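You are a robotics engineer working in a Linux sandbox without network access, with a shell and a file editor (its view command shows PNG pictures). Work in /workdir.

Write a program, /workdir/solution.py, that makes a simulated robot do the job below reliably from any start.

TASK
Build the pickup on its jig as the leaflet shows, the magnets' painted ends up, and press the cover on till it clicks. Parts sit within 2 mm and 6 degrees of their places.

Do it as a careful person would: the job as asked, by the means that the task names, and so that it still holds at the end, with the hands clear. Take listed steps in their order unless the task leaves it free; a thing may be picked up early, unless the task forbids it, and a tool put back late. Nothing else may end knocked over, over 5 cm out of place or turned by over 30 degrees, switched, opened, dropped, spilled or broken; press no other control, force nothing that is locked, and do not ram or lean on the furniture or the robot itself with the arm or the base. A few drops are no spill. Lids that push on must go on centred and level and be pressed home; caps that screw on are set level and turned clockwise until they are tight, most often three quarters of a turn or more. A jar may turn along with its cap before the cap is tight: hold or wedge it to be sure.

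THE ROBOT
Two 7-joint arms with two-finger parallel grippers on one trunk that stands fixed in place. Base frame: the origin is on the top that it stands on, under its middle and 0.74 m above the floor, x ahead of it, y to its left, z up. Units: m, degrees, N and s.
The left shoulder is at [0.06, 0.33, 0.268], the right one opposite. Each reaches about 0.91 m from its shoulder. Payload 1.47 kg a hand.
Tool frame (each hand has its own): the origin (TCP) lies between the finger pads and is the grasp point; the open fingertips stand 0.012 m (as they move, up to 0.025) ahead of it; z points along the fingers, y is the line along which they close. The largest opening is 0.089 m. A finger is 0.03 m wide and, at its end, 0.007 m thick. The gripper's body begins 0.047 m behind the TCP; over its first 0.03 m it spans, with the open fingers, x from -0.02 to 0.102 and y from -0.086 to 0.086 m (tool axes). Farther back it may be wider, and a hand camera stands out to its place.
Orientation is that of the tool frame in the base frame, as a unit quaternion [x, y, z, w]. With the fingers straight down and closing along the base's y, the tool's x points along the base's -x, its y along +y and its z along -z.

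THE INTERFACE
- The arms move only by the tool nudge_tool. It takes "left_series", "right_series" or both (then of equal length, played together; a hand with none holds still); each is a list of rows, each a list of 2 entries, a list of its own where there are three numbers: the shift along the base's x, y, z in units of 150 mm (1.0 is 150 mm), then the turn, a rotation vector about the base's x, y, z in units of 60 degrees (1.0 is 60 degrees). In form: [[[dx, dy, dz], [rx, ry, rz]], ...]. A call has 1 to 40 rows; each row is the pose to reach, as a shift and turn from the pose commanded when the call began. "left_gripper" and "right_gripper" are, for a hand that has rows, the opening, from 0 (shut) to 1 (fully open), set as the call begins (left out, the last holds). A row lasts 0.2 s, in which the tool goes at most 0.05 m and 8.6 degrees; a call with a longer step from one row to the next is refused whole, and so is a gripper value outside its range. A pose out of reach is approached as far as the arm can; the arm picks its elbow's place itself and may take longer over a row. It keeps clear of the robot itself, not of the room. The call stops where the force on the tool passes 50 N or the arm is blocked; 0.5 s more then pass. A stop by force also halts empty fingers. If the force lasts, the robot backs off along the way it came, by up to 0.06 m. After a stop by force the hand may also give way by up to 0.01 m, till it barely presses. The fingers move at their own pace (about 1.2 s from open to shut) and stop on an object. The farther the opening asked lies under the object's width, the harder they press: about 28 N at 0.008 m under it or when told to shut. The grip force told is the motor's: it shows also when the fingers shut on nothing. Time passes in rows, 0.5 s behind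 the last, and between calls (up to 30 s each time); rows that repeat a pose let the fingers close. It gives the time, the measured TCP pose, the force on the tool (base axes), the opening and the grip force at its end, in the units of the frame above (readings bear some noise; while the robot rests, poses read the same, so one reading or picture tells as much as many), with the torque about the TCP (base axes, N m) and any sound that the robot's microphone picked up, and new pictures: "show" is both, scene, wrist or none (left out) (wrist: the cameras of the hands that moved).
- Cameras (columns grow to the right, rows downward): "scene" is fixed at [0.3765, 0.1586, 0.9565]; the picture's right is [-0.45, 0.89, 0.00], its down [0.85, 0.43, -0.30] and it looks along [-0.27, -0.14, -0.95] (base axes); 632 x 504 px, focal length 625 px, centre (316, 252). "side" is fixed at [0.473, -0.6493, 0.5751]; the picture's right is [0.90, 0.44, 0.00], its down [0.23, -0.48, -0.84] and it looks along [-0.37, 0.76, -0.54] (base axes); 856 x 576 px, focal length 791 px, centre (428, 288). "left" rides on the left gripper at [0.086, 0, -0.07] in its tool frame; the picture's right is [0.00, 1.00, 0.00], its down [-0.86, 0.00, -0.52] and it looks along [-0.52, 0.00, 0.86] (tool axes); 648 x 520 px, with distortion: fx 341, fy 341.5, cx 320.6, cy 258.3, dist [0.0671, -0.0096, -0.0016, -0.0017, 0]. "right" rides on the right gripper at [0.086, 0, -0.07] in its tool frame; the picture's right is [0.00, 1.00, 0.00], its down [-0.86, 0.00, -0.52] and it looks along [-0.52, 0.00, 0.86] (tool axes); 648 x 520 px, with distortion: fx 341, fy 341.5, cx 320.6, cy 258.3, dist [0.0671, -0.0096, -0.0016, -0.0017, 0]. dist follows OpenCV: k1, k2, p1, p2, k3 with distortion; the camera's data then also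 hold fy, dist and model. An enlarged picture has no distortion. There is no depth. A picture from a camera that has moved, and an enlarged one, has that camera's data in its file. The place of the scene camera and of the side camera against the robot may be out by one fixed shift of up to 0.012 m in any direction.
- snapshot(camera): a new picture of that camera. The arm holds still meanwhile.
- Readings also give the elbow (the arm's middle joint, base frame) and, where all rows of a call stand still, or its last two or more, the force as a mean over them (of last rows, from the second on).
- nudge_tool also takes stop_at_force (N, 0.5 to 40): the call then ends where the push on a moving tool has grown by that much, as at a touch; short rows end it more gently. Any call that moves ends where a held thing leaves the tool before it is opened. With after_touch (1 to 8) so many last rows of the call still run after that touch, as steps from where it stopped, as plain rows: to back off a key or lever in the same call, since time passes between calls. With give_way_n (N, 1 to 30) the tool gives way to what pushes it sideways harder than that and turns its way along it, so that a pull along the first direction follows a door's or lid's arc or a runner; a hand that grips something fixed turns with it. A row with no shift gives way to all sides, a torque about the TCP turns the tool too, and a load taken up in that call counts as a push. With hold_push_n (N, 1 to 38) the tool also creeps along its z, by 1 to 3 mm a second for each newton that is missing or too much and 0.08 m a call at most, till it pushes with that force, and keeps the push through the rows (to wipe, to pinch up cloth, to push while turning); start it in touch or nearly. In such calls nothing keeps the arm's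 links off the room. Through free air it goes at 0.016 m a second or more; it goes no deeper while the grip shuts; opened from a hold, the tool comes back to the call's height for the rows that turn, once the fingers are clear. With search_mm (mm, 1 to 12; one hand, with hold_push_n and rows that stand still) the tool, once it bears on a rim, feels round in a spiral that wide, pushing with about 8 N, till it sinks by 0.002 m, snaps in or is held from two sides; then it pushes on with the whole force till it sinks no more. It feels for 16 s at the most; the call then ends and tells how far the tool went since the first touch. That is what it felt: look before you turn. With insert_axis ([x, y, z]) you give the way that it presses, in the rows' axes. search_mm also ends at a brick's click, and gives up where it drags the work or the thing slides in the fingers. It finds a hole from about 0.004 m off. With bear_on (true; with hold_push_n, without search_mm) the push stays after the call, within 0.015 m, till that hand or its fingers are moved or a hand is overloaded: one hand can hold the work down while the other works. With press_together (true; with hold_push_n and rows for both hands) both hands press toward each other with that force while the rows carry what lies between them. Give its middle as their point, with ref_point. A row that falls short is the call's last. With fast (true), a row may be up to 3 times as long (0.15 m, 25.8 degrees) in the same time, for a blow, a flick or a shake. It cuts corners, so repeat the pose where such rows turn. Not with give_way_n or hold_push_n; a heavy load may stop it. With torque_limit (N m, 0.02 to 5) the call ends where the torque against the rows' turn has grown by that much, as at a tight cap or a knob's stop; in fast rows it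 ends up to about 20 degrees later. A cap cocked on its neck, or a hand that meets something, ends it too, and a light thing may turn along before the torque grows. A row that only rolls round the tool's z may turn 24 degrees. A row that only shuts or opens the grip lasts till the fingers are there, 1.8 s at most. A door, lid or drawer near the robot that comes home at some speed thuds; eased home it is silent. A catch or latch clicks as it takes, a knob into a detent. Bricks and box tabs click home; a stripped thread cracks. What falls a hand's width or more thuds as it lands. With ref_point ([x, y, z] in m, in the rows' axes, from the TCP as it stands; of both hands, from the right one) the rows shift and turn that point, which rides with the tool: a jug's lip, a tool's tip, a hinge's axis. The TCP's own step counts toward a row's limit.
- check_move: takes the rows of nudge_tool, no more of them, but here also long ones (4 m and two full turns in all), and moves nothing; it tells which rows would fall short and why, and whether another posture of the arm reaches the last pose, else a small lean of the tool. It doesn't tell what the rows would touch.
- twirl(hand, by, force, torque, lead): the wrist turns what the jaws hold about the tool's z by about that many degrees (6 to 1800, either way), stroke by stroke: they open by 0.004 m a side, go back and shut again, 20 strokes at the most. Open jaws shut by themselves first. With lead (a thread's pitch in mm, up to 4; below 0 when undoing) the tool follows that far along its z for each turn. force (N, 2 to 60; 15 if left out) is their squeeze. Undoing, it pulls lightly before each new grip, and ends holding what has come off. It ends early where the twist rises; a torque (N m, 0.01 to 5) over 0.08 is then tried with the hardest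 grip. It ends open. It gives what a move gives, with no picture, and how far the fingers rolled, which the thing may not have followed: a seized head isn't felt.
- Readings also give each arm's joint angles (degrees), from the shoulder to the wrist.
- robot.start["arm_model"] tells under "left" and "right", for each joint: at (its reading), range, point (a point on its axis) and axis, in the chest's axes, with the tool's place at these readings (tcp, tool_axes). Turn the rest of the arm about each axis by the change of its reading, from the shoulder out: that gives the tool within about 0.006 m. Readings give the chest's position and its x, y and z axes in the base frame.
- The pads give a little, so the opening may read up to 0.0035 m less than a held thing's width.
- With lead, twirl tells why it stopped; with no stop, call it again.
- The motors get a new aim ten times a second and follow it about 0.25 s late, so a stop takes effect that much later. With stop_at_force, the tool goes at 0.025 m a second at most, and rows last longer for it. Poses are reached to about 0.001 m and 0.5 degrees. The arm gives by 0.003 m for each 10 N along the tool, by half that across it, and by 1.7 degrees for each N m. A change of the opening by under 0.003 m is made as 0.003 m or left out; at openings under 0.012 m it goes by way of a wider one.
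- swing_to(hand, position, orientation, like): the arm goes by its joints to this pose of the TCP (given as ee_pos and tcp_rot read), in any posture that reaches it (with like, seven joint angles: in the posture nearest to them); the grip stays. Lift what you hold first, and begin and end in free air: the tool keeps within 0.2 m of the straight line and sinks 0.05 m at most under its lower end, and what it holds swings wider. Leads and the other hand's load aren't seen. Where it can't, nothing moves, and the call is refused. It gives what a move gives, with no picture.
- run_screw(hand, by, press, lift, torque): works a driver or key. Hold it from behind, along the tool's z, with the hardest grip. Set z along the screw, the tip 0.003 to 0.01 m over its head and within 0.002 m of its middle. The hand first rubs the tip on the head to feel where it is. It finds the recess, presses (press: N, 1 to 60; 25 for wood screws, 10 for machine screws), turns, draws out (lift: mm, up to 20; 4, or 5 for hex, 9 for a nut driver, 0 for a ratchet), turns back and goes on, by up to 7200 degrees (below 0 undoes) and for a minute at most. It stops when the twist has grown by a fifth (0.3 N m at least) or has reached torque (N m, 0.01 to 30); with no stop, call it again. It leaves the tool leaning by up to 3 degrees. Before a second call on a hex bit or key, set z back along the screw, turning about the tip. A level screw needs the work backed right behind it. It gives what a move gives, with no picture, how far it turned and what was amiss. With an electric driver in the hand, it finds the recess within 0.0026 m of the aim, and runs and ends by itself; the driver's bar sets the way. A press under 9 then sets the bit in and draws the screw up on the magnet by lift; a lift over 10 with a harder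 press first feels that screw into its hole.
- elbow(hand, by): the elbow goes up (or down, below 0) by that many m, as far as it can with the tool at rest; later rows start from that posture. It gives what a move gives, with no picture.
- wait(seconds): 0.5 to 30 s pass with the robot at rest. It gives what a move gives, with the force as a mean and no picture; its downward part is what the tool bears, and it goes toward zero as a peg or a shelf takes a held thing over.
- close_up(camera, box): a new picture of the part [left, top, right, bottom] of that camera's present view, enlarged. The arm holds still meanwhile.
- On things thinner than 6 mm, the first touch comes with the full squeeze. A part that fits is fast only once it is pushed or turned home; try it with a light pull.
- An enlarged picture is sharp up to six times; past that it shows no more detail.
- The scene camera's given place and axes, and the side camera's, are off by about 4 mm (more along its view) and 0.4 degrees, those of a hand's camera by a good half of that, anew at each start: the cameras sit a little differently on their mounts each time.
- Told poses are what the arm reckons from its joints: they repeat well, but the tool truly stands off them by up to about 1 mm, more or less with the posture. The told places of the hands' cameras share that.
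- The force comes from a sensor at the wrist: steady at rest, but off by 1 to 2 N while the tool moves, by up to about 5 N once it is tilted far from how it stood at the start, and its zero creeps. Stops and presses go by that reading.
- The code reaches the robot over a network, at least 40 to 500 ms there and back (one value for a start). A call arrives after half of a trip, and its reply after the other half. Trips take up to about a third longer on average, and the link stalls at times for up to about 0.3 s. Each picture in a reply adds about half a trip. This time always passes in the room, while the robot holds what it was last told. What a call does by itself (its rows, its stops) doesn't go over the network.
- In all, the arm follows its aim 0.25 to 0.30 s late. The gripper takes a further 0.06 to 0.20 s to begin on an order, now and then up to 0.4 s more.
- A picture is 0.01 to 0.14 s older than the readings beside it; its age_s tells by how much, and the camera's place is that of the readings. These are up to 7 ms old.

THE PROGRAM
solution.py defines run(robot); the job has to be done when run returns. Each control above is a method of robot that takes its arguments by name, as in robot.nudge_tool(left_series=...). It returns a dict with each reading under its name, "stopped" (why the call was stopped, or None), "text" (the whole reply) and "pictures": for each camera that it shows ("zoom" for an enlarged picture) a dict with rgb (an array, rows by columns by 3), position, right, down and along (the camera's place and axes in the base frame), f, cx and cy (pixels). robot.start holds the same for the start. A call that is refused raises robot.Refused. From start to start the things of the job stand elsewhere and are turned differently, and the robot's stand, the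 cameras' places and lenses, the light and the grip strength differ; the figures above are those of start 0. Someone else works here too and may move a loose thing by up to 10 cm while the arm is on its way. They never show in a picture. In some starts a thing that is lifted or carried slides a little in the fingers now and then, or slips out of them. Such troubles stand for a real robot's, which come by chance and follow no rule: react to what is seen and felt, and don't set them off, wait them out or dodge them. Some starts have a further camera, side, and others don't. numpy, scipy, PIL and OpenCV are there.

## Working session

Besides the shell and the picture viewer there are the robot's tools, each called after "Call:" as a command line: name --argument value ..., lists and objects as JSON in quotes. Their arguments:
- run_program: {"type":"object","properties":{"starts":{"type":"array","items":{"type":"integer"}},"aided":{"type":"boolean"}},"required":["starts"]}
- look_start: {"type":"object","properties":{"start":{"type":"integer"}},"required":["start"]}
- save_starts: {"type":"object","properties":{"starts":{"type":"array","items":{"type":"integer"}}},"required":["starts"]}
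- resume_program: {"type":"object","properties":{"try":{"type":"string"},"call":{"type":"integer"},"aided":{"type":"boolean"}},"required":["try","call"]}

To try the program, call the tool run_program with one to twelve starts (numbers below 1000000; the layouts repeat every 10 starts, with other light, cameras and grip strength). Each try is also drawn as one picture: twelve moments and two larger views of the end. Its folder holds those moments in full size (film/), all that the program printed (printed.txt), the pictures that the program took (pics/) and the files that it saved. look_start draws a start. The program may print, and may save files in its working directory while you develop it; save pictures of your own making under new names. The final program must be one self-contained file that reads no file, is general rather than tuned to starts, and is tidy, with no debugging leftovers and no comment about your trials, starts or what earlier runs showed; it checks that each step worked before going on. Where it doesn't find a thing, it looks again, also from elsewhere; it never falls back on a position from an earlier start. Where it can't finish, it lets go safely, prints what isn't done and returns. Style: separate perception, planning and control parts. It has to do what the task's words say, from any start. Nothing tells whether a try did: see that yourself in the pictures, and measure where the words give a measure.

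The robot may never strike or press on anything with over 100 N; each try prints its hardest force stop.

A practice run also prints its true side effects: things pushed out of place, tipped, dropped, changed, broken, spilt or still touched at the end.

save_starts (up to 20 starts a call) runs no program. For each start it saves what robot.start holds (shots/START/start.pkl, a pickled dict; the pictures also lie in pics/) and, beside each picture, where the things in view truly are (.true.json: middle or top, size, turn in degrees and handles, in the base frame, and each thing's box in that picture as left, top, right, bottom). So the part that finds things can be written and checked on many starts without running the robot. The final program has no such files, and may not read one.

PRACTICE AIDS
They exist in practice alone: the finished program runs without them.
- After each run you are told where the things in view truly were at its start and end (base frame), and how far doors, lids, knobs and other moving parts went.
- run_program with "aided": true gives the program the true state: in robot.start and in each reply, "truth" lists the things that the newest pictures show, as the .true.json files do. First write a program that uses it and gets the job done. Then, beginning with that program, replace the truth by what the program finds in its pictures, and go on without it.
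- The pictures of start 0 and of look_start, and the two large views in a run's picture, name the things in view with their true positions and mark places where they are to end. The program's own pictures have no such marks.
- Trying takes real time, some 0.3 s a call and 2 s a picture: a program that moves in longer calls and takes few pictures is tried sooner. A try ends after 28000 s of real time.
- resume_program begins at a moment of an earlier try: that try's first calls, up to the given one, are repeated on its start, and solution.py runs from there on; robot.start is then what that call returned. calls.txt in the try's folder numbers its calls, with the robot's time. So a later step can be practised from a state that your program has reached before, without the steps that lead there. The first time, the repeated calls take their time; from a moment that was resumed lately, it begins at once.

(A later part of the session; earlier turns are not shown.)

```bash
cd /workdir; cat src/c_see.py src/c_see2.py
```

```text
# ======================================================================================
# Perception: pictures, and finding a shape in them
# ======================================================================================

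def camera_pose(picture):
    axes = np.column_stack([picture["right"], picture["down"], picture["along"]])
    return rigid(1000 * np.array(picture["position"]), Rotation.from_matrix(axes).as_matrix())


class View:
    """An undistorted picture, the pose of its camera and the solids that block its sight."""

    def __init__(self, picture, pose, blinds=()):
        self.pose, self.eye, self.blinds = pose, pose[:3, 3], list(blinds)
        self.focal, self.centre = picture["f"], np.array([picture["cx"], picture["cy"]]) - 0.5
        self.image = cv2.GaussianBlur(np.log(picture["rgb"].astype(np.float32) + 12), (0, 0), 0.8)
        self.size = np.array(self.image.shape[1::-1])

    def project(self, points):
        p = (points - self.eye) @ self.pose[:3, :3]
        return self.centre + self.focal * p[..., :2] / np.maximum(p[..., 2:], 1.0)

    def scale(self, point):
        """Pixels to a millimetre at a point."""
        return self.focal / max((point - self.eye) @ self.pose[:3, 2], 1.0)

    def at_height(self, points, z):
        """Where the lines of sight through the points reach a height."""
        rays = points - self.eye
        return self.eye + rays * (z - self.eye[2]) / rays[..., 2:]

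    def footprint(self, z):
        """Where the picture's corners fall on a level plane, or a far point for those that don't."""
        rays = unit(np.c_[rectangle(*self.size, *(self.size / 2 - self.centre)), np.full(4, self.focal)]) @ self.pose[:3, :3].T
        return self.eye + rays * (z - self.eye[2]) / np.minimum(rays[:, 2:], -0.2)

    def aim(self, z):
        return self.at_height(carried(self.pose, np.r_[self.size / 2 - self.centre, self.focal]), z)

    def colours(self, pixels, blur=0.0):
        image = cv2.GaussianBlur(self.image, (0, 0), blur) if blur > 0.5 else self.image
        return cv2.remap(image, pixels.astype(np.float32), None, cv2.INTER_LINEAR, borderMode=cv2.BORDER_REPLICATE)

    def frames(self, points):
        pixels = self.project(points)
        return np.all((pixels > 3) & (pixels < self.size - 4), -1)

    def shows(self, points, solids=()):
        seen = self.frames(points)
        for solid in self.blinds:
            seen &= ~solid.hides(points, self.eye, 0.2)
        for solid in solids:
            seen &= ~solid.hides(points, self.eye)
        return seen


def facing_edges(edges, eye, solids=()):
    """The edge samples that show from a point, with tangents that have the thing on their left."""
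    left, right = ((edges[:, k] * (eye - edges[:, 0])).sum(1) > 0 for k in (2, 3))
    edges = edges.copy()
    edges[right, 1] *= -1
    edges = edges[left != right]
    for solid in solids:
        edges = edges[~solid.hides(edges[:, 0], eye)]
    return edges


def find_edges(view, edges, reach):
    """Looks across each edge sample, so many pixels either way, for the likeliest step in colour.

    Gives the pixels found, the directions searched, how far each step can be trusted, and whether its tone is right.
    """
    pixels = view.project(edges[:, 0])
    along = unit(view.project(edges[:, 0] + 0.1 * edges[:, 1]) - pixels)
    inward = along[:, ::-1] * [1, -1]
    steps = np.arange(-np.ceil(reach) - 2, np.ceil(reach) + 2.5)
    lines = pixels[:, None] + steps[:, None] * inward[:, None]
    profile = np.mean([view.colours(lines + k * along[:, None]) for k in (-1.5, 0, 1.5)], 0)
    change = profile[:, 2:] - profile[:, :-2]
    plain, toned = np.linalg.norm(change, axis=2), np.einsum("nsc,nc->ns", change, edges[:, 4])
    toned = np.where(edges[:, 4].any(1)[:, None], toned, 0.7 * plain)
    strength = np.maximum(toned, 0) + 0.3 * plain
    before, peak, after = strength[:, :-2], strength[:, 1:-1], strength[:, 2:]
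    merit = np.sqrt(peak) * ((peak >= before) & (peak >= after)) * np.exp(-0.7 * (steps[2:-2] / reach) ** 2)
    best = np.arange(len(edges)), merit.argmax(1)
    fraction = 0.5 * (before - after)[best] / np.minimum((before - 2 * peak + after)[best], -1e-6)
    offsets = steps[2:-2][best[1]] + np.clip(fraction, -0.5, 0.5)
    trust = np.clip(peak[best] / 0.04 - 0.5, 0, 1) * (merit[best] > 0)
    return pixels + offsets[:, None] * inward, inward, trust, toned[:, 1:-1][best] > 0


class Match:
    """A thing's edges paired with the steps in colour that the views show within some millimetres of them."""

    def __init__(self, thing, views, reach, others=()):
        edges, self.pairs, trust, in_tone, facing = moved_edges(thing.shape.edges, thing.pose), [], [[]], [[]], 0
        for view in views:
            shown = facing_edges(edges, view.eye, thing.solids)
            facing += len(shown)
            shown = shown[view.shows(shown[:, 0], others)]
            if len(shown):
                scale = view.scale(thing.middle)
                pixels, inward, trusted, toned = find_edges(view, shown, max(2.0, reach * scale))
                self.pairs.append((view, carried(inverse(thing.pose), shown[:, 0]), pixels, inward / (1 + scale / 4)))
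                trust.append(trusted)
                in_tone.append(toned)
        self.trust, self.in_tone = np.concatenate(trust), np.concatenate(in_tone)
        self.sight = len(self.trust) / max(facing, 1)

    def misses(self, pose):
        """How far each edge is off at a pose, in units of a pixel and a quarter of a millimetre."""
        return np.concatenate([[]] + [((view.project(carried(pose, points)) - pixels) * inward).sum(1)
                                      for view, points, pixels, inward in self.pairs])

    def support(self, pose, tolerance=0.6):
        borne_out = self.trust * (0.4 + 0.6 * self.in_tone) * (np.abs(self.misses(pose)) < tolerance)
        return float(borne_out.sum() / max(len(borne_out), 1) * min(self.sight / 0.25, 1))


def fit(thing, views, spread, reach=2.0, others=()):
    """The thing, moved so that its edges lie on those in the views.

    spread: how far it may be from where it is believed to be, along and about its own axes.
    """
    change, prior = np.zeros(6), np.diag(np.asarray(spread, float) ** -2.0)
    for stage in (reach, 0.6 * reach, 0.3 * reach + 0.2, 0.5, 0.4):
        match = Match(Thing(thing.shape, thing.pose @ twist(change)), views, stage, others)
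        for _ in range(3):
            miss = match.misses(thing.pose @ twist(change))
            slopes = np.column_stack([match.misses(thing.pose @ twist(change + 0.01 * e)) - miss for e in np.eye(6)]) / 0.01
            weights = match.trust / (1 + (miss / (0.8 * stage)) ** 2) * 80 / max(len(miss), 80) / 0.3 ** 2
            change -= np.linalg.solve(slopes.T * weights @ slopes + prior, slopes.T * weights @ miss + prior @ change)
    pose = thing.pose @ twist(change)
    return Thing(thing.shape, pose, match.support(pose), match.sight)


class Plan:
    """What a view shows of a level plane, as a picture in the base frame's x and y."""

    def __init__(self, view, z, cell, around=None, radius=400.0):
        around, corners = view.aim(z) if around is None else around, view.footprint(z)[:, :2]
        low = np.maximum(corners.min(0), around[:2] - radius)
        high = np.maximum(np.minimum(corners.max(0), around[:2] + radius), low + 8 * cell)
        x, y = np.meshgrid(*[np.arange(a, b, cell) for a, b in zip(low, high)])
        self.cell, self.points = cell, np.dstack([x, y, np.full(x.shape, float(z))])
        self.image = view.colours(view.project(self.points), 0.35 * cell * view.scale(view.aim(z)))
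        self.seen = view.frames(self.points).astype(np.uint8)

    def slopes(self, tone):
        """The directions in which a tone rises, each as long as the rise is plain, up to one."""
        level = self.image @ tone.astype(np.float32)
        rise = np.dstack([cv2.Sobel(level, -1, 1, 0), cv2.Sobel(level, -1, 0, 1)]) / 4
        rise *= cv2.erode(self.seen, np.ones((3, 3)))[..., None]
        return rise / np.sqrt((rise ** 2).sum(2, keepdims=True) + 0.08 ** 2)


def peaks(score, apart, count):
    """Indices of the highest values that lie some cells apart, best first."""
    tops = np.argwhere(score >= cv2.dilate(score, np.ones((2 * int(apart) + 1,) * 2)))
    return [tuple(top) for top in tops[np.argsort(-score[tuple(tops.T)])[:count]]]


def guesses(shape, plan, yaws, count):
    """The level poses at which a shape's plainest edges best match a plan view."""
    edges = shape.edges[np.abs(shape.edges[:, 0, 2] - shape.level) < 2.5]
    half = int(np.linalg.norm(edges[:, 0, :2], axis=1).max() / plan.cell) + 2
    slopes = cv2.copyMakeBorder(plan.slopes(shape.tone), half, half, half, half, cv2.BORDER_CONSTANT)
    slopes = cv2.GaussianBlur(slopes, (0, 0), 0.7)
    scores = []
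    for yaw in yaws:
        turned = moved_edges(edges, flat(0, 0, 0, yaw))
        columns, rows = np.round(turned[:, 0, :2] / plan.cell).astype(int).T + half
        template = np.zeros((2 * half + 1, 2 * half + 1, 2), np.float32)
        np.add.at(template, (rows, columns), np.cross(UP, turned[:, 1])[:, :2] / len(edges))
        scores.append(cv2.matchTemplate(slopes, template, cv2.TM_CCORR))
    best, which = np.max(scores, 0), np.argmax(scores, 0)
    return [flat(*(plan.points[top] - UP * shape.level), yaws[which[top]]) for top in peaks(best, 5 / plan.cell, count)]


# ======================================================================================
# Perception: finding the things of the job
# ======================================================================================

FIXTURES, PARTS = (JIG, RACK, BOARD), (PLATE, BOBBIN, COVER)
LEVEL, LOOSE = (5, 5, 2, 0.15, 0.15, 3), (4, 4, 5, 10, 5, 4)
CAP_TONES = {RED_MAGNET: np.array([1, -1.5, 0.5]), BLUE_MAGNET: np.array([-1, 0, 1])}


def best_of(things):
    return max(things, key=lambda thing: thing.merit, default=None)


def solids_of(things):
    return [solid for thing in things for solid in thing.solids]


def true_mount(view, tool, opening):
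    """The camera's pose on its hand, from how it sees the fingers; None if they are not plain to see."""
    shape = finger_shape(opening)
    fingers = best_of(fit(Thing(shape, tool @ rigid(shift)), [view], (3, 3, 4, 0.25, 0.25, 0.25), 2.5)
                      for shift in itertools.product((0, -3.5, 3.5), repeat=3))
    return inverse(fingers.pose) @ view.pose if fingers.support > 0.8 else None


def find_fixture(shape, view, yaws=None):
    """A large thing that stands level on the table."""
    yaws = np.arange(0, 180, 3.0) if yaws is None else yaws
    poses = guesses(shape, Plan(view, shape.level, 2.5), yaws, 3)
    poses += [pose @ flat(0, 0, 0, 180) for pose in poses if shape is JIG]
    return best_of(fit(Thing(shape, pose), [view], LEVEL, 4.0) for pose in poses)


def find_part(shape, view, floor=10.0):
    """The plate, the bobbin or the cover, lying level or propped on an edge."""
    poses = guesses(shape, Plan(view, floor + shape.level, 1.6), np.arange(0, 360 / len(shape.turns), 5.0), 3)
    poses += [pose @ rigid((0, -8, 0), spin("z", 180)) for pose in poses if len(shape.turns) == 1]
    best = best_of(fit(Thing(shape, pose), [view], LOOSE, 3.0) for pose in poses)
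    if 0.3 < best.support < 0.85:
        top = rigid(UP * shape.height)
        level = flat(*carried(best.pose, top[:3, 3]), heading(best.pose[:3, 0]))
        tilts = [rigid(R=spin("x", roll) @ spin("y", pitch)) for roll in (-26, 0, 26) for pitch in (-9, 0, 9)]
        best = best_of([best] + [fit(Thing(shape, level @ tilt @ inverse(top)), [view], LOOSE, 3.0) for tilt in tilts])
    return best


def refit(thing, view, others=(), height=None):
    """A thing that is known to within a few millimetres, as a new view shows it; level if its height is given."""
    pose, spread = thing.pose, LOOSE
    if height is not None:
        pose, spread = flat(*pose[:2, 3], height, heading(pose[:3, 0])), LEVEL
    return best_of(fit(Thing(thing.shape, shifted(pose, shift)), [view], spread, 3.0, others)
                   for shift in ((0, 0, 0), (4, 4, 0), (4, -4, 0), (-4, 4, 0), (-4, -4, 0)))


def cap_spots(shape, view):
    """Points on the lines of sight along which a dot of a magnet's paint stands out from all round it."""
    plan = Plan(view, shape.level, 0.8)
    paint = cv2.GaussianBlur(plan.image @ CAP_TONES[shape].astype(np.float32), (0, 0), 1.0 / plan.cell)
    span = np.arange(-10, 11) * plan.cell
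    ring = np.abs(np.hypot(span[:, None], span) - 6.3) < 0.6 * plan.cell
    contrast = (paint - cv2.dilate(paint, ring.astype(np.uint8))) * cv2.erode(plan.seen, np.ones((11, 11)))
    return [plan.points[top] for top in peaks(contrast, 6 / plan.cell, 12) if contrast[top] > 0.36]


def floor_under(point, fixtures):
    """The height at which a magnet would rest there, and whether that is in a hole of the rack."""
    for fixture in fixtures:
        x, y, _ = carried(inverse(fixture.pose), point)
        if fixture.shape is RACK and np.hypot(RACK_HOLES - x, y).min() < 5:
            return RACK_FLOOR, True
        base = fixture.shape.solids[0]
        if base.distance((x, y, 1)) < 0:
            return base.high, False
    return 0.0, False


def magnet_guesses(shape, view, spot, fixtures):
    """Yields (pose, spread) for the ways a magnet could stand, lean or lie with its cap on a line of sight."""
    nearest = min(fixtures, key=lambda fixture: fixture.solids[0].distance(spot), default=None)
    along = (1, 0, 0) if nearest is None else nearest.pose[:3, 0]
    ways = [(0, 0)] + [(14, yaw) for yaw in range(0, 360, 45)] + [(90, yaw) for yaw in range(0, 360, 10)]
    for floor, (tilt, yaw) in itertools.product({0.0, RACK_FLOOR} | {f.shape.solids[0].high for f in fixtures}, ways):
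        axis = spin("z", yaw) @ spin("y", tilt) @ UP
        foot = view.at_height(spot, floor + 3.1 * np.sin(np.radians(tilt)) + shape.level * axis[2]) - shape.level * axis
        height, in_hole = floor_under(foot + axis * (shape.height / 2 if tilt == 90 else 0), fixtures)
        if height != floor:
            continue
        if tilt == 90 and not in_hole:
            yield rigid(foot, axes_from(axis, -UP)), (1, 3, 3, 8, 0.5, 0.01)
        elif tilt < 90 and in_hole:
            yield rigid(foot, axes_from(axis, along)), (2, 2, 1, 5, 5, 0.01)
        elif tilt == 0:
            yield rigid(foot, axes_from(axis, along)), (2, 2, 1, 0.3, 0.3, 0.01)


def find_magnet(shape, spot, views, fixtures):
    """The magnet whose cap the first view shows at a spot."""
    others = [solid for solid in solids_of(fixtures) if solid.distance(spot) < 40]

    def promise(guess):
        return Match(Thing(shape, guess[0]), views, 0.8, others).support(guess[0], 1.3)

    standing, lying = [], []
    for guess in magnet_guesses(shape, views[0], spot, fixtures):
        (standing if guess[0][2, 2] > 0.5 else lying).append(guess)
    chosen = sorted(standing, key=promise)[-3:] + sorted(lying, key=promise)[-2:]
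    found = [fit(Thing(shape, pose), views, spread, 1.0, others) for pose, spread in chosen]
    return max(found, key=lambda magnet: magnet.support - 0.012 * np.sqrt(magnet.tilt), default=None)


def find_held(shape, tool, grip, view):
    """A part between the fingers, which may have shifted in the plane of their pads."""
    spread = (1.5, 0.3, 0.3, 0.5, 3, 0.01) if shape in MAGNETS else (3, 0.5, 2, 2, 3, 0.7)
    if shape in MAGNETS:
        grip = rigid(grip[:3, 3], axes_from(grip[:3, 2], np.cross((0, 1, 0), grip[:3, 2])))
    return best_of(fit(Thing(shape, tool @ grip @ rigid(shift)), [view], spread, 2.0)
                   for shift in ((0, 0, 0), (3, 0, 0), (-3, 0, 0)))
```

```bash
cd /workdir; cat src/c_see3.py src/d_arm.py
```

```text
# ======================================================================================
# Perception: what is known to be on the table
# ======================================================================================

def locate(shape, view):
    return find_fixture(shape, view) if shape in FIXTURES else find_part(shape, view)


class Bench:
    """The things that stand or lie about, and the steps that are built on the jig."""

    def __init__(self):
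        self.things, self.built = [], []

    def all(self, *shapes):
        return [thing for thing in self.things if thing.shape in shapes]

    def one(self, shape):
        return best_of(self.all(shape))

    def swap(self, old, new):
        self.things = [thing for thing in self.things if thing not in old] + new

    def seated(self, step):
        return Thing(step.shape, self.one(JIG).pose @ step.seat)

    def assembly(self):
        return [self.seated(step) for step in self.built] if self.all(JIG) else []

    def solids(self, *without):
        return solids_of(thing for thing in self.things + self.assembly() if thing not in without)

    def solids_near(self, thing):
        return [solid for solid in self.solids(thing) if solid.distance(thing.middle) < 80]

    def wanted(self):
        """The shapes of the parts that are still to be built, one for each."""
        return [step.shape for step in STEPS if step not in self.built]

    def search(self, view):
        """Looks all over a view for the fixtures and the larger parts."""
        for shape in FIXTURES + tuple(shape for shape in PARTS if shape in self.wanted()):
            found = locate(shape, view)
            if found.merit > 0.55:
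                self.swap(self.all(shape), [best_of(self.all(shape) + [found])])

    def review(self, view):
        """Brings the things that a view shows up to date."""
        for thing in self.all(*FIXTURES, *PARTS):
            if view.frames(thing.corners).mean() > 0.3:
                found = refit(thing, view, self.solids_near(thing), 0.0 if thing.shape in FIXTURES else None)
                if found.support < 0.6:
                    found = best_of([found, locate(thing.shape, view)])
                if found.merit > 0.55:
                    self.swap([thing], [found])
        found = [find_magnet(shape, spot, [view], self.all(*FIXTURES)) for shape in MAGNETS for spot in self.spots(shape, view)]
        found = [magnet for magnet in found if magnet and magnet.support > 0.3]
        stale = [magnet for magnet in self.all(*MAGNETS) if self.should_show(magnet, view)
                 or any(np.linalg.norm(magnet.cap - new.cap) < 10 for new in found if new.shape is magnet.shape)]
        self.swap(stale, found)

    def spots(self, shape, view):
        """The dots of a magnet's paint in a view, but for those that are printed or belong to the pickup."""
        blinds = solids_of(self.all(LEAFLET) + [part for part in self.assembly() if part.shape in MAGNETS])
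        return [spot for spot in cap_spots(shape, view)
                if not any(solid.hides(view.at_height(spot, 0)[None], view.eye, 3.0)[0] for solid in blinds)]

    def should_show(self, magnet, view):
        around = magnet.cap + np.c_[circle(12, corners=8), np.zeros(8)]
        return view.shows(around, self.solids_near(magnet)).all()

    def measure(self, thing, views):
        """A thing as a close view and some wider ones show it; None if they don't."""
        if thing.shape in MAGNETS:
            spots = [spot for spot in self.spots(thing.shape, views[0])
                     if np.linalg.norm(views[0].at_height(spot, thing.cap[2]) - thing.cap) < 8]
            found = best_of(filter(None, (find_magnet(thing.shape, spot, views, self.all(*FIXTURES)) for spot in spots)))
        else:
            found = fit(thing, views, LOOSE, 2.0)
        return found if found and found.support > 0.45 else None

    def nearest(self, shape, point, within):
        near = [thing for thing in self.all(shape) if np.linalg.norm(thing.middle - point) < within]
        return min(near, key=lambda thing: np.linalg.norm(thing.middle - point), default=None)

    def sight_assembly(self, view, others):
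        """Takes the jig's pose from a close view, by the bobbin once that is on; tells whether it was seen."""
        jig = self.one(JIG)
        if STEPS[1] in self.built:
            others = others + solids_of(part for part in self.assembly() if part.shape in MAGNETS)
            base, seat = refit(self.seated(STEPS[1]), view, others, BOBBIN_SEAT), STEPS[1].seat
        else:
            base, seat = refit(jig, view, others + solids_of(self.assembly()), 0.0), np.eye(4)
        if base.support > 0.5:
            self.swap([jig], [replace(base, shape=JIG, pose=base.pose @ inverse(seat))])
        return base.support > 0.5

    def lift_of(self, step, view):
        """How far a part stands above its seat; None if the view doesn't show it there."""
        seated = self.seated(step)
        others = solids_of(part for part in self.assembly() if step.shape is not COVER or part.shape in MAGNETS)
        found = max((fit(Thing(step.shape, raised(seated.pose, lift)), [view], (0.3, 0.3, 3, 2, 2, 0.5), 1.2, others)
                     for lift in np.arange(0, step.caught + 2, 2.0)), key=lambda part: part.support)
        return float(gap(seated.pose, found.pose)[2]) if found.support > 0.5 else None


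# ======================================================================================
# Planning: the robot's shape and reach
# ======================================================================================

def beads(start, end, radius, spacing=28.0):
    """Spheres (x, y, z, radius) strung from one point to another."""
    count = int(np.ceil(np.linalg.norm(np.subtract(end, start)) / spacing)) + 1
    return np.c_[np.linspace(start, end, count), np.full(count, float(radius))]


def hand_spheres(opening):
    """The gripper without its fingertips, with the camera, in the tool frame."""
    w = opening / 2
    parts = [beads((0, 0, -150), (0, 0, -120), 40), beads((40, 0, -112), (88, 0, -82), 11, 15),
             beads((99, -4, -78), (99, 4, -78), 21), beads((-42, -13, -107), (-42, 13, -107), 17),
             beads((-42, -13, -92), (-42, 13, -92), 17)]
    for s in (-1, 1):
        parts += [beads((0, 20 * s, -110), (0, 26 * s, -72), 31),
                  beads((0, 48 * s, -66), (0, (w + 24) * s, tip_reach(opening) - 58), 17, 18),
                  beads((0, (w + 9) * s, tip_reach(opening) - 42), (0, (w + 4) * s, tip_reach(opening) - 28), 12, 14)]
    return np.vstack(parts)


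LOAD_SPHERE = np.array([0.0, 0, 10, 45])


class Arm:
    """Kinematics of one arm. Postures are arrays of seven joint angles, singly or in stacks."""

    UPPER = np.array([52.5, 0.0, 293.0])
    FORE = np.array([-77.5, 0.0, 342.5])
    WRIST_TO_TCP = np.array([-76.0, 0.0, 246.8])
    FLIP = np.diag([-1.0, -1.0, 1.0])
    LINKS = ((0, (0, 0, -240), (0, 0, -20), 46), (1, (0, -5, 0), (0, 30, 0), 51),
             (2, (0, 62, 0), (0, 62, 107), 47), (2, (0, 40, 122), (0, 0, 132), 46), (2, (0, 0, 160), (0, 0, 200), 45),
             (3, (15, 0, 230), (52, 0, 293), 46), (4, (0, -55, 0), (-62, -50, 89), 43),
             (4, (-77, -25, 115), (-77, 0, 190), 42), (5, (0, 20, -125), (0, 55, -75), 40),
             (5, (0, 55, -50), (0, 55, 0), 38), (6, (0, 0, 0), (-76, 0, 0), 42), (6, (-76, 0, 25), (-76, 0, 80), 41))

    def __init__(self, start, hand):
        model = start["arm_model"][hand]
        chest = np.array(start["chest axes"]).T
        self.shoulder = 1000 * (chest @ model["point"][0] + start["chest position"])
        self.side = float(np.sign(model["axis"][0][2]))
        self.signs = np.array([self.side, 1.0] * 3 + [self.side])
        self.limits = np.array(model["range"])
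        strings = [(link, beads(a, b, r) * [1, self.side, 1, 1]) for link, a, b, r in self.LINKS]
        self.link_of = np.concatenate([np.full(len(s), link) for link, s in strings])
        self.link_spheres = np.vstack([s for _, s in strings])

    def frames(self, postures):
        """Rotations and origins of the foot, the six links and the tool."""
        q = np.atleast_2d(postures) * self.signs
        R = [np.tile(np.eye(3), (len(q), 1, 1))]
        for i, axis in enumerate("zyzyzyz"):
            R.append(R[-1] @ spin(axis, q[:, i]))
        R[7] = R[7] @ self.FLIP
        shoulder = np.tile(self.shoulder, (len(q), 1))
        elbow = shoulder + R[3] @ self.UPPER
        wrist = elbow + R[4] @ self.FORE
        origins = [shoulder] * 4 + [elbow, wrist, wrist, wrist + R[6] @ self.WRIST_TO_TCP]
        return np.stack(R, 1), np.stack(origins, 1)

    def tool(self, posture):
        R, origins = self.frames(posture)
        return rigid(origins[0, 7], R[0, 7])

    def spheres(self, postures, opening, loaded=False):
        """Centres, radii and link numbers of the spheres that enclose the arm, the hand and, if asked, its load."""
        hand = np.vstack([hand_spheres(opening)] + [LOAD_SPHERE] * loaded)
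        local = np.vstack([self.link_spheres, hand])
        link = np.r_[self.link_of, np.full(len(hand), 7)]
        R, origins = self.frames(postures)
        return origins[:, link] + np.einsum("nsij,sj->nsi", R[:, link], local[:, :3]), local[:, 3], link

    def margin(self, postures):
        """How far the nearest joint is from the end of its range."""
        return np.minimum(postures - self.limits[:, 0], self.limits[:, 1] - postures).min(-1)

    def postures(self, T, step=4.0):
        """All postures within range that reach a tool pose, for evenly spaced angles of the last joint."""
        q7 = np.arange(self.limits[6, 0] + 1, self.limits[6, 1], step)
        R6 = T[:3, :3] @ self.FLIP @ spin("z", -q7)
        reach = T[:3, 3] - R6 @ self.WRIST_TO_TCP - self.shoulder
        a, b = np.linalg.norm(self.UPPER), np.linalg.norm(self.FORE)
        cosine = ((reach ** 2).sum(1) - a * a - b * b) / (2 * a * b)
        q4 = angle_between(self.UPPER, self.FORE) + np.degrees(np.arccos(np.clip(cosine, -1, 1)))
        in_forearm = spin("y", -q4) @ self.UPPER + self.FORE
        pitch_axis = R6[:, :, 1]
        across = reach - (reach * pitch_axis).sum(1, keepdims=True) * pitch_axis
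        share = in_forearm[:, 2] / np.maximum(np.linalg.norm(across, axis=1), 1e-9)
        ok = (np.abs(cosine) < 1) & (np.abs(share) < 1)
        found = []
        for wrist_way, shoulder_way in itertools.product((1, -1), repeat=2):
            rest = wrist_way * np.sqrt(np.maximum(1 - share ** 2, 0))
            z = share[:, None] * unit(across) + rest[:, None] * np.cross(pitch_axis, unit(across))
            x = unit((reach - in_forearm[:, 2:] * z) * np.sign(in_forearm[:, :1]))
            R4 = np.stack([x, np.cross(z, x), z], 2)
            S, W, s = R4 @ spin("y", -q4), R4.transpose(0, 2, 1) @ R6, shoulder_way
            angles = np.degrees([np.arctan2(s * S[:, 1, 2], s * S[:, 0, 2]), s * np.arccos(np.clip(S[:, 2, 2], -1, 1)),
                                 np.arctan2(s * S[:, 2, 1], -s * S[:, 2, 0]), np.radians(q4),
                                 np.arctan2(-W[:, 0, 1], W[:, 1, 1]), np.arctan2(-W[:, 2, 0], W[:, 2, 2]),
                                 np.radians(q7)])
            found.append(angles.T[ok] * self.signs)
        found = np.vstack(found)
        return found[self.margin(found) > 0]

    def follow(self, posture, T):
        """The posture that the arm drifts into on a straight move to a tool pose, or None if it cannot."""
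        q = np.array(posture, float)
        for _ in range(60):
            R, origins = (a[0] for a in self.frames(q))
            error = gap(rigid(origins[7], R[7]), T)
            size = max(np.linalg.norm(error[:3]) / 15, np.linalg.norm(error[3:]) / 6)
            if size < 0.01:
                return q
            axes = np.array([R[i + 1][:, 1 if i % 2 else 2] for i in range(7)]) * self.signs[:, None]
            J = np.vstack([np.radians(np.cross(axes, origins[7] - origins[1:])).T, axes.T])
            q = q + J.T @ np.linalg.solve(J @ J.T + 1e-3 * np.eye(6), error / max(size, 1))
            if self.margin(q) < 0:
                return None
        return None
```

```bash
cd /workdir; cat src/e_plan.py src/f_control.py
```

```text
# ======================================================================================
# Planning: which hand takes a thing, how, in which posture and by which way
# ======================================================================================

TRUNK = [Solid(circle(46), 0, 92), Solid(rectangle(186, 50, x=-22), 92, 112),
         Solid(circle(20), 0, 700, rigid((-15, 0, 110), spin("y", -14)))]
# What the cameras don't look at stays out of bounds: the room beyond the bench, and the neighbours' places.
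OUT_OF_BOUNDS = [Solid(rectangle(400, 3000, x=x), 0, 2000) for x in (-460, 810)]
OUT_OF_BOUNDS += [Solid(rectangle(3000, 800, y=y), 0, 300) for y in (-1060, 1060)]
OUT_OF_BOUNDS += [Solid(rectangle(3000, 400, y=y), 0, 2000) for y in (-1080, 1080)]
UNSEEN_ROWS = [Solid(rectangle(600, 3000, x=x), 0, 280) for x in (-400, 620)]  # where tall things may stand
PARKED = np.array([90.0, -30, 0, 40, 0, 110, 0])
CARRY_FLOOR = 56.0  # no part of a travelling hand or its load comes lower


def back_row(jig, distance):
    """Whatever may stand along the back of the table, from some way behind the jig."""
    return Solid(rectangle(3000, 600, y=distance + 300), 0, 300, jig)


def other_hand(hand):
    return HANDS[1 - HANDS.index(hand)]


def finger_points(width, opening):
    """Points that fill the room that the fingertips take up as they close from an opening to a width."""
    across = np.linspace(width / 2, opening / 2 + 7, 4)
    blades = list(itertools.product(np.linspace(-15, 15, 11), across, (0, -6, -12, -19, -26)))
    bosses = list(itertools.product((-8, -3, 3, 8), [opening / 2 + 13], (-8, -14, -20, -26)))
    points = np.array(blades + bosses) + [0, 0, tip_reach(width)]
    return np.vstack([points, points * [1, -1, 1]])


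def shortfall(value, wanted):
    return np.maximum(wanted - value, 0)


def between(start, goal, step):
    """Postures on the straight way from one to another."""
    return np.linspace(start, goal, int(np.abs(goal - start).max() / step) + 2)


@dataclass(eq=False)
class Option:
    """A pose in which a hand could do a piece of work, and the shift that takes it clear of the work."""
    hand: str
    tool: np.ndarray
    cost: float
    way_out: tuple = (0, 0, 0)
    thing: Thing = None
    grasp: Grasp = None
    posture: np.ndarray = None  # the arm's, while it hovers above

    @property
    def close(self):
        return shifted(self.tool, self.way_out)

    @property
    def hover(self):
        return hovering(self.close)


def viewpoints(centre, distance, yaws, mounts):
    """Options for looking at a point past the fingers, the more nearly from above the better."""
    options = []
    for hand, yaw, lean in itertools.product(HANDS, yaws, (-16, -34, 2, -48)):
        R = fingers_down(yaw, lean)
        eye = centre - distance * R @ spin("y", -16) @ UP
        options.append(Option(hand, rigid(eye - R @ mounts[hand][:3, 3], R), 1.5 * abs(lean + 16)))
    return options


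def hovering(tool):
    """The pose above a tool pose at which the hand is free to travel."""
    spheres = np.vstack([hand_spheres(40.0), LOAD_SPHERE])
    return raised(tool, max(CARRY_FLOOR + 10 - (carried(tool, spheres[:, :3])[:, 2] - spheres[:, 3]).min(), 0))


class Planner:
    """Ranks poses and postures by their distance from the robot itself, its limits and the room, and finds ways."""

    def __init__(self, start):
        self.arms = {hand: Arm(start, hand) for hand in HANDS}
        self.chance = np.random.default_rng(0)
        self.shunned = []  # options that came to nothing

    def hand_cost(self, tool, width, opening, room):
        """The cost of a tool pose's nearness to things; infinite if the hand would touch one."""
        tips, spheres = carried(tool, finger_points(width, opening)), hand_spheres(opening)
        centres, radii = carried(tool, spheres[:, :3]), spheres[:, 3]
        near = [solid for solid in room + TRUNK if solid.distance(tool[:3, 3]) < 200]
        finger_room = min([solid.distance(tips).min() for solid in near if solid.distance(tool[:3, 3]) < 70], default=99)
        hand_room = min([(solid.distance(centres) - radii).min() for solid in near] + [(centres[:, 2] - radii).min()])
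        if tips[:, 2].min() < 0.2 or finger_room < 0.2 or hand_room < 0:
            return np.inf
        return 1.5 * shortfall(finger_room, 5) ** 2 + 2 * shortfall(hand_room, 15)

    def robot_room(self, hand, centres, radii, link, idle):
        """How near each of a stack of arms comes to itself, to the other arm in the posture idle, and to the trunk."""
        i, j = np.nonzero((link[:, None] - link >= 3) & (link[:, None] >= 5))
        own = (np.linalg.norm(centres[:, i] - centres[:, j], axis=2) - radii[i] - radii[j]).min(1)
        outer = link >= 3
        idle_centres, idle_radii, _ = self.arms[other_hand(hand)].spheres(idle, 40.0)
        apart = cdist(centres[:, outer].reshape(-1, 3), idle_centres[0]) - idle_radii
        other = (apart.min(1).reshape(len(centres), -1) - radii[outer]).min(1)
        trunk = np.min([(solid.distance(centres[:, outer]) - radii[outer]).min(1) for solid in TRUNK], 0)
        return np.column_stack([own, other, trunk])

    def posture_costs(self, hand, postures, opening, room):
        arm = self.arms[hand]
        centres, radii, link = arm.spheres(postures, opening)
        robot = self.robot_room(hand, centres, radii, link, PARKED).min(1)
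        links = (link >= 2) & (link < 7)
        clear = np.min([(solid.distance(centres[:, links]) - radii[links]).min(1) for solid in room if solid.high > 60]
                       + [(centres[:, links, 2] - radii[links]).min(1) - 30], 0)
        margin, elbow, wrist = arm.margin(postures), postures[:, 3], np.abs(postures[:, 5])
        costs = (0.06 * shortfall(robot, 50) ** 2 + 0.03 * shortfall(clear, 50) ** 2 + 0.1 * shortfall(margin, 25) ** 2
                 + 0.05 * shortfall(elbow, 65) ** 2 + 0.05 * shortfall(wrist, 25) ** 2
                 + 0.04 * np.abs(postures[:, [2, 4]]).sum(1))
        return np.where((robot > 3) & (clear > 5) & (margin > 3) & (elbow > 32), costs, np.inf)

    def ranked(self, options, now, width, opening, room):
        """Yields the options that the robot can take up, each with a posture, cheapest first.

        now: the present posture of each arm; a long way from there counts against an option.
        """
        order = itertools.count()
        queue = [(option.cost, next(order), False, option) for option in options if np.isfinite(option.cost)]
        heapq.heapify(queue)
        while queue:
            cost, _, is_clear, option = heapq.heappop(queue)
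            if option.posture is not None:
                above = self.arms[option.hand].follow(option.posture, option.hover)
                if above is not None and np.isfinite(self.posture_costs(option.hand, above[None], opening, room)[0]):
                    yield replace(option, posture=above)
            elif not is_clear:
                cost += self.hand_cost(option.tool, width, opening, room) + 40 * self.failures_like(option)
                if np.isfinite(cost) and np.isfinite(self.hand_cost(option.hover, width, opening, room)):
                    heapq.heappush(queue, (cost, next(order), True, option))
            else:
                for extra, posture in self.best_postures(option, now[option.hand], opening, room):
                    heapq.heappush(queue, (cost + extra, next(order), True, replace(option, cost=cost + extra, posture=posture)))

    def failures_like(self, option):
        gaps = [gap(failed.tool, option.tool) for failed in self.shunned if failed.hand == option.hand]
        return sum(np.linalg.norm(way[:3]) < 25 and np.linalg.norm(way[3:]) < 20 for way in gaps)

    def best_postures(self, option, now, opening, room):
        """Yields (cost, posture) for a few unlike postures that reach an option's pose."""
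        postures = self.arms[option.hand].postures(option.tool, 6.0)
        if len(postures):
            way = np.abs(postures - now)
            costs = self.posture_costs(option.hand, postures, opening, room) + 0.015 * way.sum(1) + 12 * (way.max(1) > 35)
            for _ in range(3):
                best = costs.argmin()
                if np.isfinite(costs[best]):
                    yield costs[best], postures[best]
                costs[np.abs(postures - postures[best]).max(1) < 40] = np.inf

    def leeway(self, hand, postures, opening, room, idle):
        """For each posture: the room to the robot's own parts, to each tall thing, and to the floor of travel."""
        centres, radii, link = self.arms[hand].spheres(postures, opening, loaded=True)
        moving = link >= 2
        return np.column_stack([self.robot_room(hand, centres, radii, link, idle),
                                *[(solid.distance(centres[:, moving]) - radii[moving]).min(1) for solid in room if solid.high > 60],
                                (centres[:, moving, 2] - radii[moving]).min(1) - CARRY_FLOOR])

    def route(self, hand, start, goal, opening, room, idle, berth=25.0):
        """Postures that lead from one to another by straight joint moves with a wide berth, or None."""
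        ends = self.leeway(hand, np.array([start, goal]), opening, room, idle).min(0)
        wanted = np.minimum(ends - 2, np.r_[np.full(len(ends) - 1, berth), 0])

        def clear_share(a, b):
            clear = (self.leeway(hand, between(a, b, 2.5), opening, room, idle) >= wanted).all(1)
            return 1.0 if clear.all() else max(clear.argmin() - 1, 0) / len(clear)

        path = [start, goal] if clear_share(start, goal) == 1 else self.explore(hand, start, goal, clear_share)
        if path is None:
            return None
        route = [start]
        while len(path) > 1:
            farthest = next(k for k in range(len(path) - 1, 0, -1) if k == 1 or clear_share(path[0], path[k]) == 1)
            route.append(path[farthest])
            path = path[farthest:]
        return [leg for a, b in zip(route, route[1:]) for leg in self.legs(hand, a, b)]

    def explore(self, hand, start, goal, clear_share):
        """Grows a tree of clear moves from either end until the two meet."""
        limits = self.arms[hand].limits + [8, -8]
        trees = [[[start]], [[goal]]]

        def grow(tree, towards):
            branch = min(tree, key=lambda path: np.abs(path[-1] - towards)[:6].sum())
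            share = clear_share(branch[-1], towards)
            tree.append(branch + [branch[-1] + share * (towards - branch[-1])])
            return tree[-1], share == 1

        for turn in range(300):
            centre = start + self.chance.random() * (goal - start)
            sample = np.clip(centre + self.chance.normal(0, 20 + turn / 4, 7), *limits.T)
            ours, _ = grow(trees[turn % 2], sample)
            theirs, met = grow(trees[1 - turn % 2], ours[-1])
            if met:
                return (ours + theirs[-2::-1])[::-1 if turn % 2 else 1]
        return None

    def legs(self, hand, start, goal):
        """A joint move cut into pieces, in each of which the tool keeps near a straight line."""
        for count in range(1, 9):
            postures = np.linspace(start, goal, 2 * count + 1)
            points = self.arms[hand].frames(postures)[1][:, 7]
            bulge = np.linalg.norm(points[1::2] - (points[:-1:2] + points[2::2]) / 2, axis=1)
            if bulge.max() < 60 and np.abs(goal - start)[:6].max() < 90 * count:
                break
        return list(postures[2::2])


# ======================================================================================
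# Control: the arms and their cameras
# ======================================================================================

class Hands:
    """The two arms, driven by poses. Keeps the latest readings and the poses last commanded."""

    FULL_OPENING = 88.9

    def __init__(self, robot):
        self.robot, self.readings = robot, dict(robot.start)
        self.aims = {hand: self.tool(hand) for hand in HANDS}

    def call(self, control, **arguments):
        try:
            reply = getattr(self.robot, control)(**arguments)
        except self.robot.Refused as refusal:
            raise Trouble(f"the robot refused a move: {refusal}") from refusal
        self.readings.update(reply)
        return reply

    def tool(self, hand):
        R = Rotation.from_quat(self.readings[hand + "_tcp_rot"]).as_matrix()
        return rigid(1000 * np.array(self.readings[hand + "_ee_pos"]), R)

    def posture(self, hand):
        return np.array(self.readings[hand + "_joint angles"], float)

    def postures(self):
        return {hand: self.posture(hand) for hand in HANDS}

    def opening(self, hand):
        return 1000 * self.readings[hand + "_grip_width"]

    def nudge(self, hand, pose, step, opening=None, **feel):
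        """Plays the rows of a straight move to a pose; feel holds nudge_tool's arguments for touching and pushing."""
        way = gap(self.aims[hand], pose)
        count = int(np.ceil(max(np.linalg.norm(way[:3]) / step, np.linalg.norm(way[3:]) / 6, 1)))
        rows = np.linspace(0, way / np.repeat([150, 60], 3), min(count, 40) + 1)[1:]
        arguments = {hand + "_series": rows.reshape(-1, 2, 3).tolist()}
        if opening is not None:
            arguments[hand + "_gripper"] = min(opening / self.FULL_OPENING, 1.0)
        reply = self.call("nudge_tool", **arguments, **feel)
        arrived = not reply["stopped"] and np.linalg.norm(gap(pose, self.tool(hand))[:3]) < 3
        self.aims[hand] = pose if arrived else self.tool(hand)
        return reply

    def move(self, hand, pose, opening=None, step=25.0):
        """Moves straight through free air."""
        reply = self.nudge(hand, pose, step, opening)
        if self.aims[hand] is not pose:
            raise Trouble(reply["stopped"] or f"the {hand} hand fell short of its pose")

    def set_opening(self, hand, opening):
        self.nudge(hand, self.aims[hand], 1.0, opening)

    def feel_towards(self, hand, pose, force):
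        """Moves slowly to a pose, or till the push has grown by a force."""
        start = self.aims[hand]
        reply = self.nudge(hand, pose, 2.0, stop_at_force=force)
        if "row's line" in (reply["stopped"] or ""):
            way = unit(gap(start, pose)[:3])
            self.aims[hand] = shifted(start, way * (gap(start, self.tool(hand))[:3] @ way))
        return reply

    def feel_for_hole(self, hand, force, width):
        """Presses down and feels round in a spiral till the held thing sinks in."""
        self.nudge(hand, self.aims[hand], 1.0, hold_push_n=force, search_mm=width, insert_axis=[0, 0, -1])
        self.aims[hand] = self.tool(hand)

    def line_up(self, hand, pose, shifts, point=np.eye(4)):
        """Nears a pose by way of some shifts from it, trimming off how far a point of the tool stays beside its way.

        Gives the pose to command in order to reach the one wanted.
        """
        aim = pose @ point
        for shift in shifts:
            self.move(hand, shifted(aim, shift) @ inverse(point), step=12.0)
            error = gap(self.tool(hand) @ point, shifted(pose @ point, shift))
            error[:3] -= unit(shift) * (unit(shift) @ error[:3])
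            trim = twist(0.7 * error)
            aim = rigid(aim[:3, 3] + trim[:3, 3], trim[:3, :3] @ aim[:3, :3])
        return aim @ inverse(point)

    def swing(self, hand, pose, posture):
        """Goes by the joints to a pose."""
        reply = self.call("swing_to", hand=hand, position=(pose[:3, 3] / 1000).tolist(), like=posture.tolist(),
                          orientation=Rotation.from_matrix(pose[:3, :3]).as_quat().tolist())
        self.aims[hand] = self.tool(hand) if reply["stopped"] else pose
        if reply["stopped"]:
            raise Trouble(reply["stopped"])


class Eyes:
    """The cameras on the hands."""

    def __init__(self, hands):
        self.hands = hands
        self.lenses = hands.robot.start["pictures"]
        self.mounts = {hand: inverse(hands.tool(hand)) @ camera_pose(self.lenses[hand]) for hand in HANDS}
        self.trued = set()

    def box(self, hand, points):
        """The part of a hand camera's picture that frames some points."""
        lens = self.lenses[hand]
        size = np.array(lens["rgb"].shape[1::-1])
        p = carried(inverse(self.hands.tool(hand) @ self.mounts[hand]), points)
        pixels = np.clip([lens["cx"], lens["cy"]] + lens["f"] * p[:, :2] / np.maximum(p[:, 2:], 1), 0, size)
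        half = size / 2 * max((np.ptp(pixels, axis=0) / size).max(), 1 / 6)
        middle = np.clip((pixels.min(0) + pixels.max(0)) / 2, half, size - half)
        return [int(round(v)) for v in np.r_[middle - half, middle + half]]

    def view(self, hand, points):
        """An enlarged view of some points."""
        picture = self.hands.call("close_up", camera=hand, box=self.box(hand, points))["pictures"]["zoom"]
        tool = self.hands.tool(hand)
        fingers = Thing(finger_shape(self.hands.opening(hand)), tool)
        return View(picture, tool @ self.mounts[hand], fingers.solids + TRUNK)

    def view_round(self, hand, centre, radius):
        return self.view(hand, centre + np.c_[circle(radius), np.zeros(16)])

    def true_up(self, hand):
        """Measures, once, how a camera sits on its empty hand."""
        if hand not in self.trued:
            self.hands.set_opening(hand, 40)
            tool = self.hands.tool(hand)
            view = self.view(hand, carried(tool, [(18, -42, 28), (18, 42, 28), (-16, -42, -12), (-16, 42, -12)]))
            view.blinds = []
            mount = true_mount(view, tool, self.hands.opening(hand))
            if mount is not None:
                self.mounts[hand] = mount
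                self.trued.add(hand)
```

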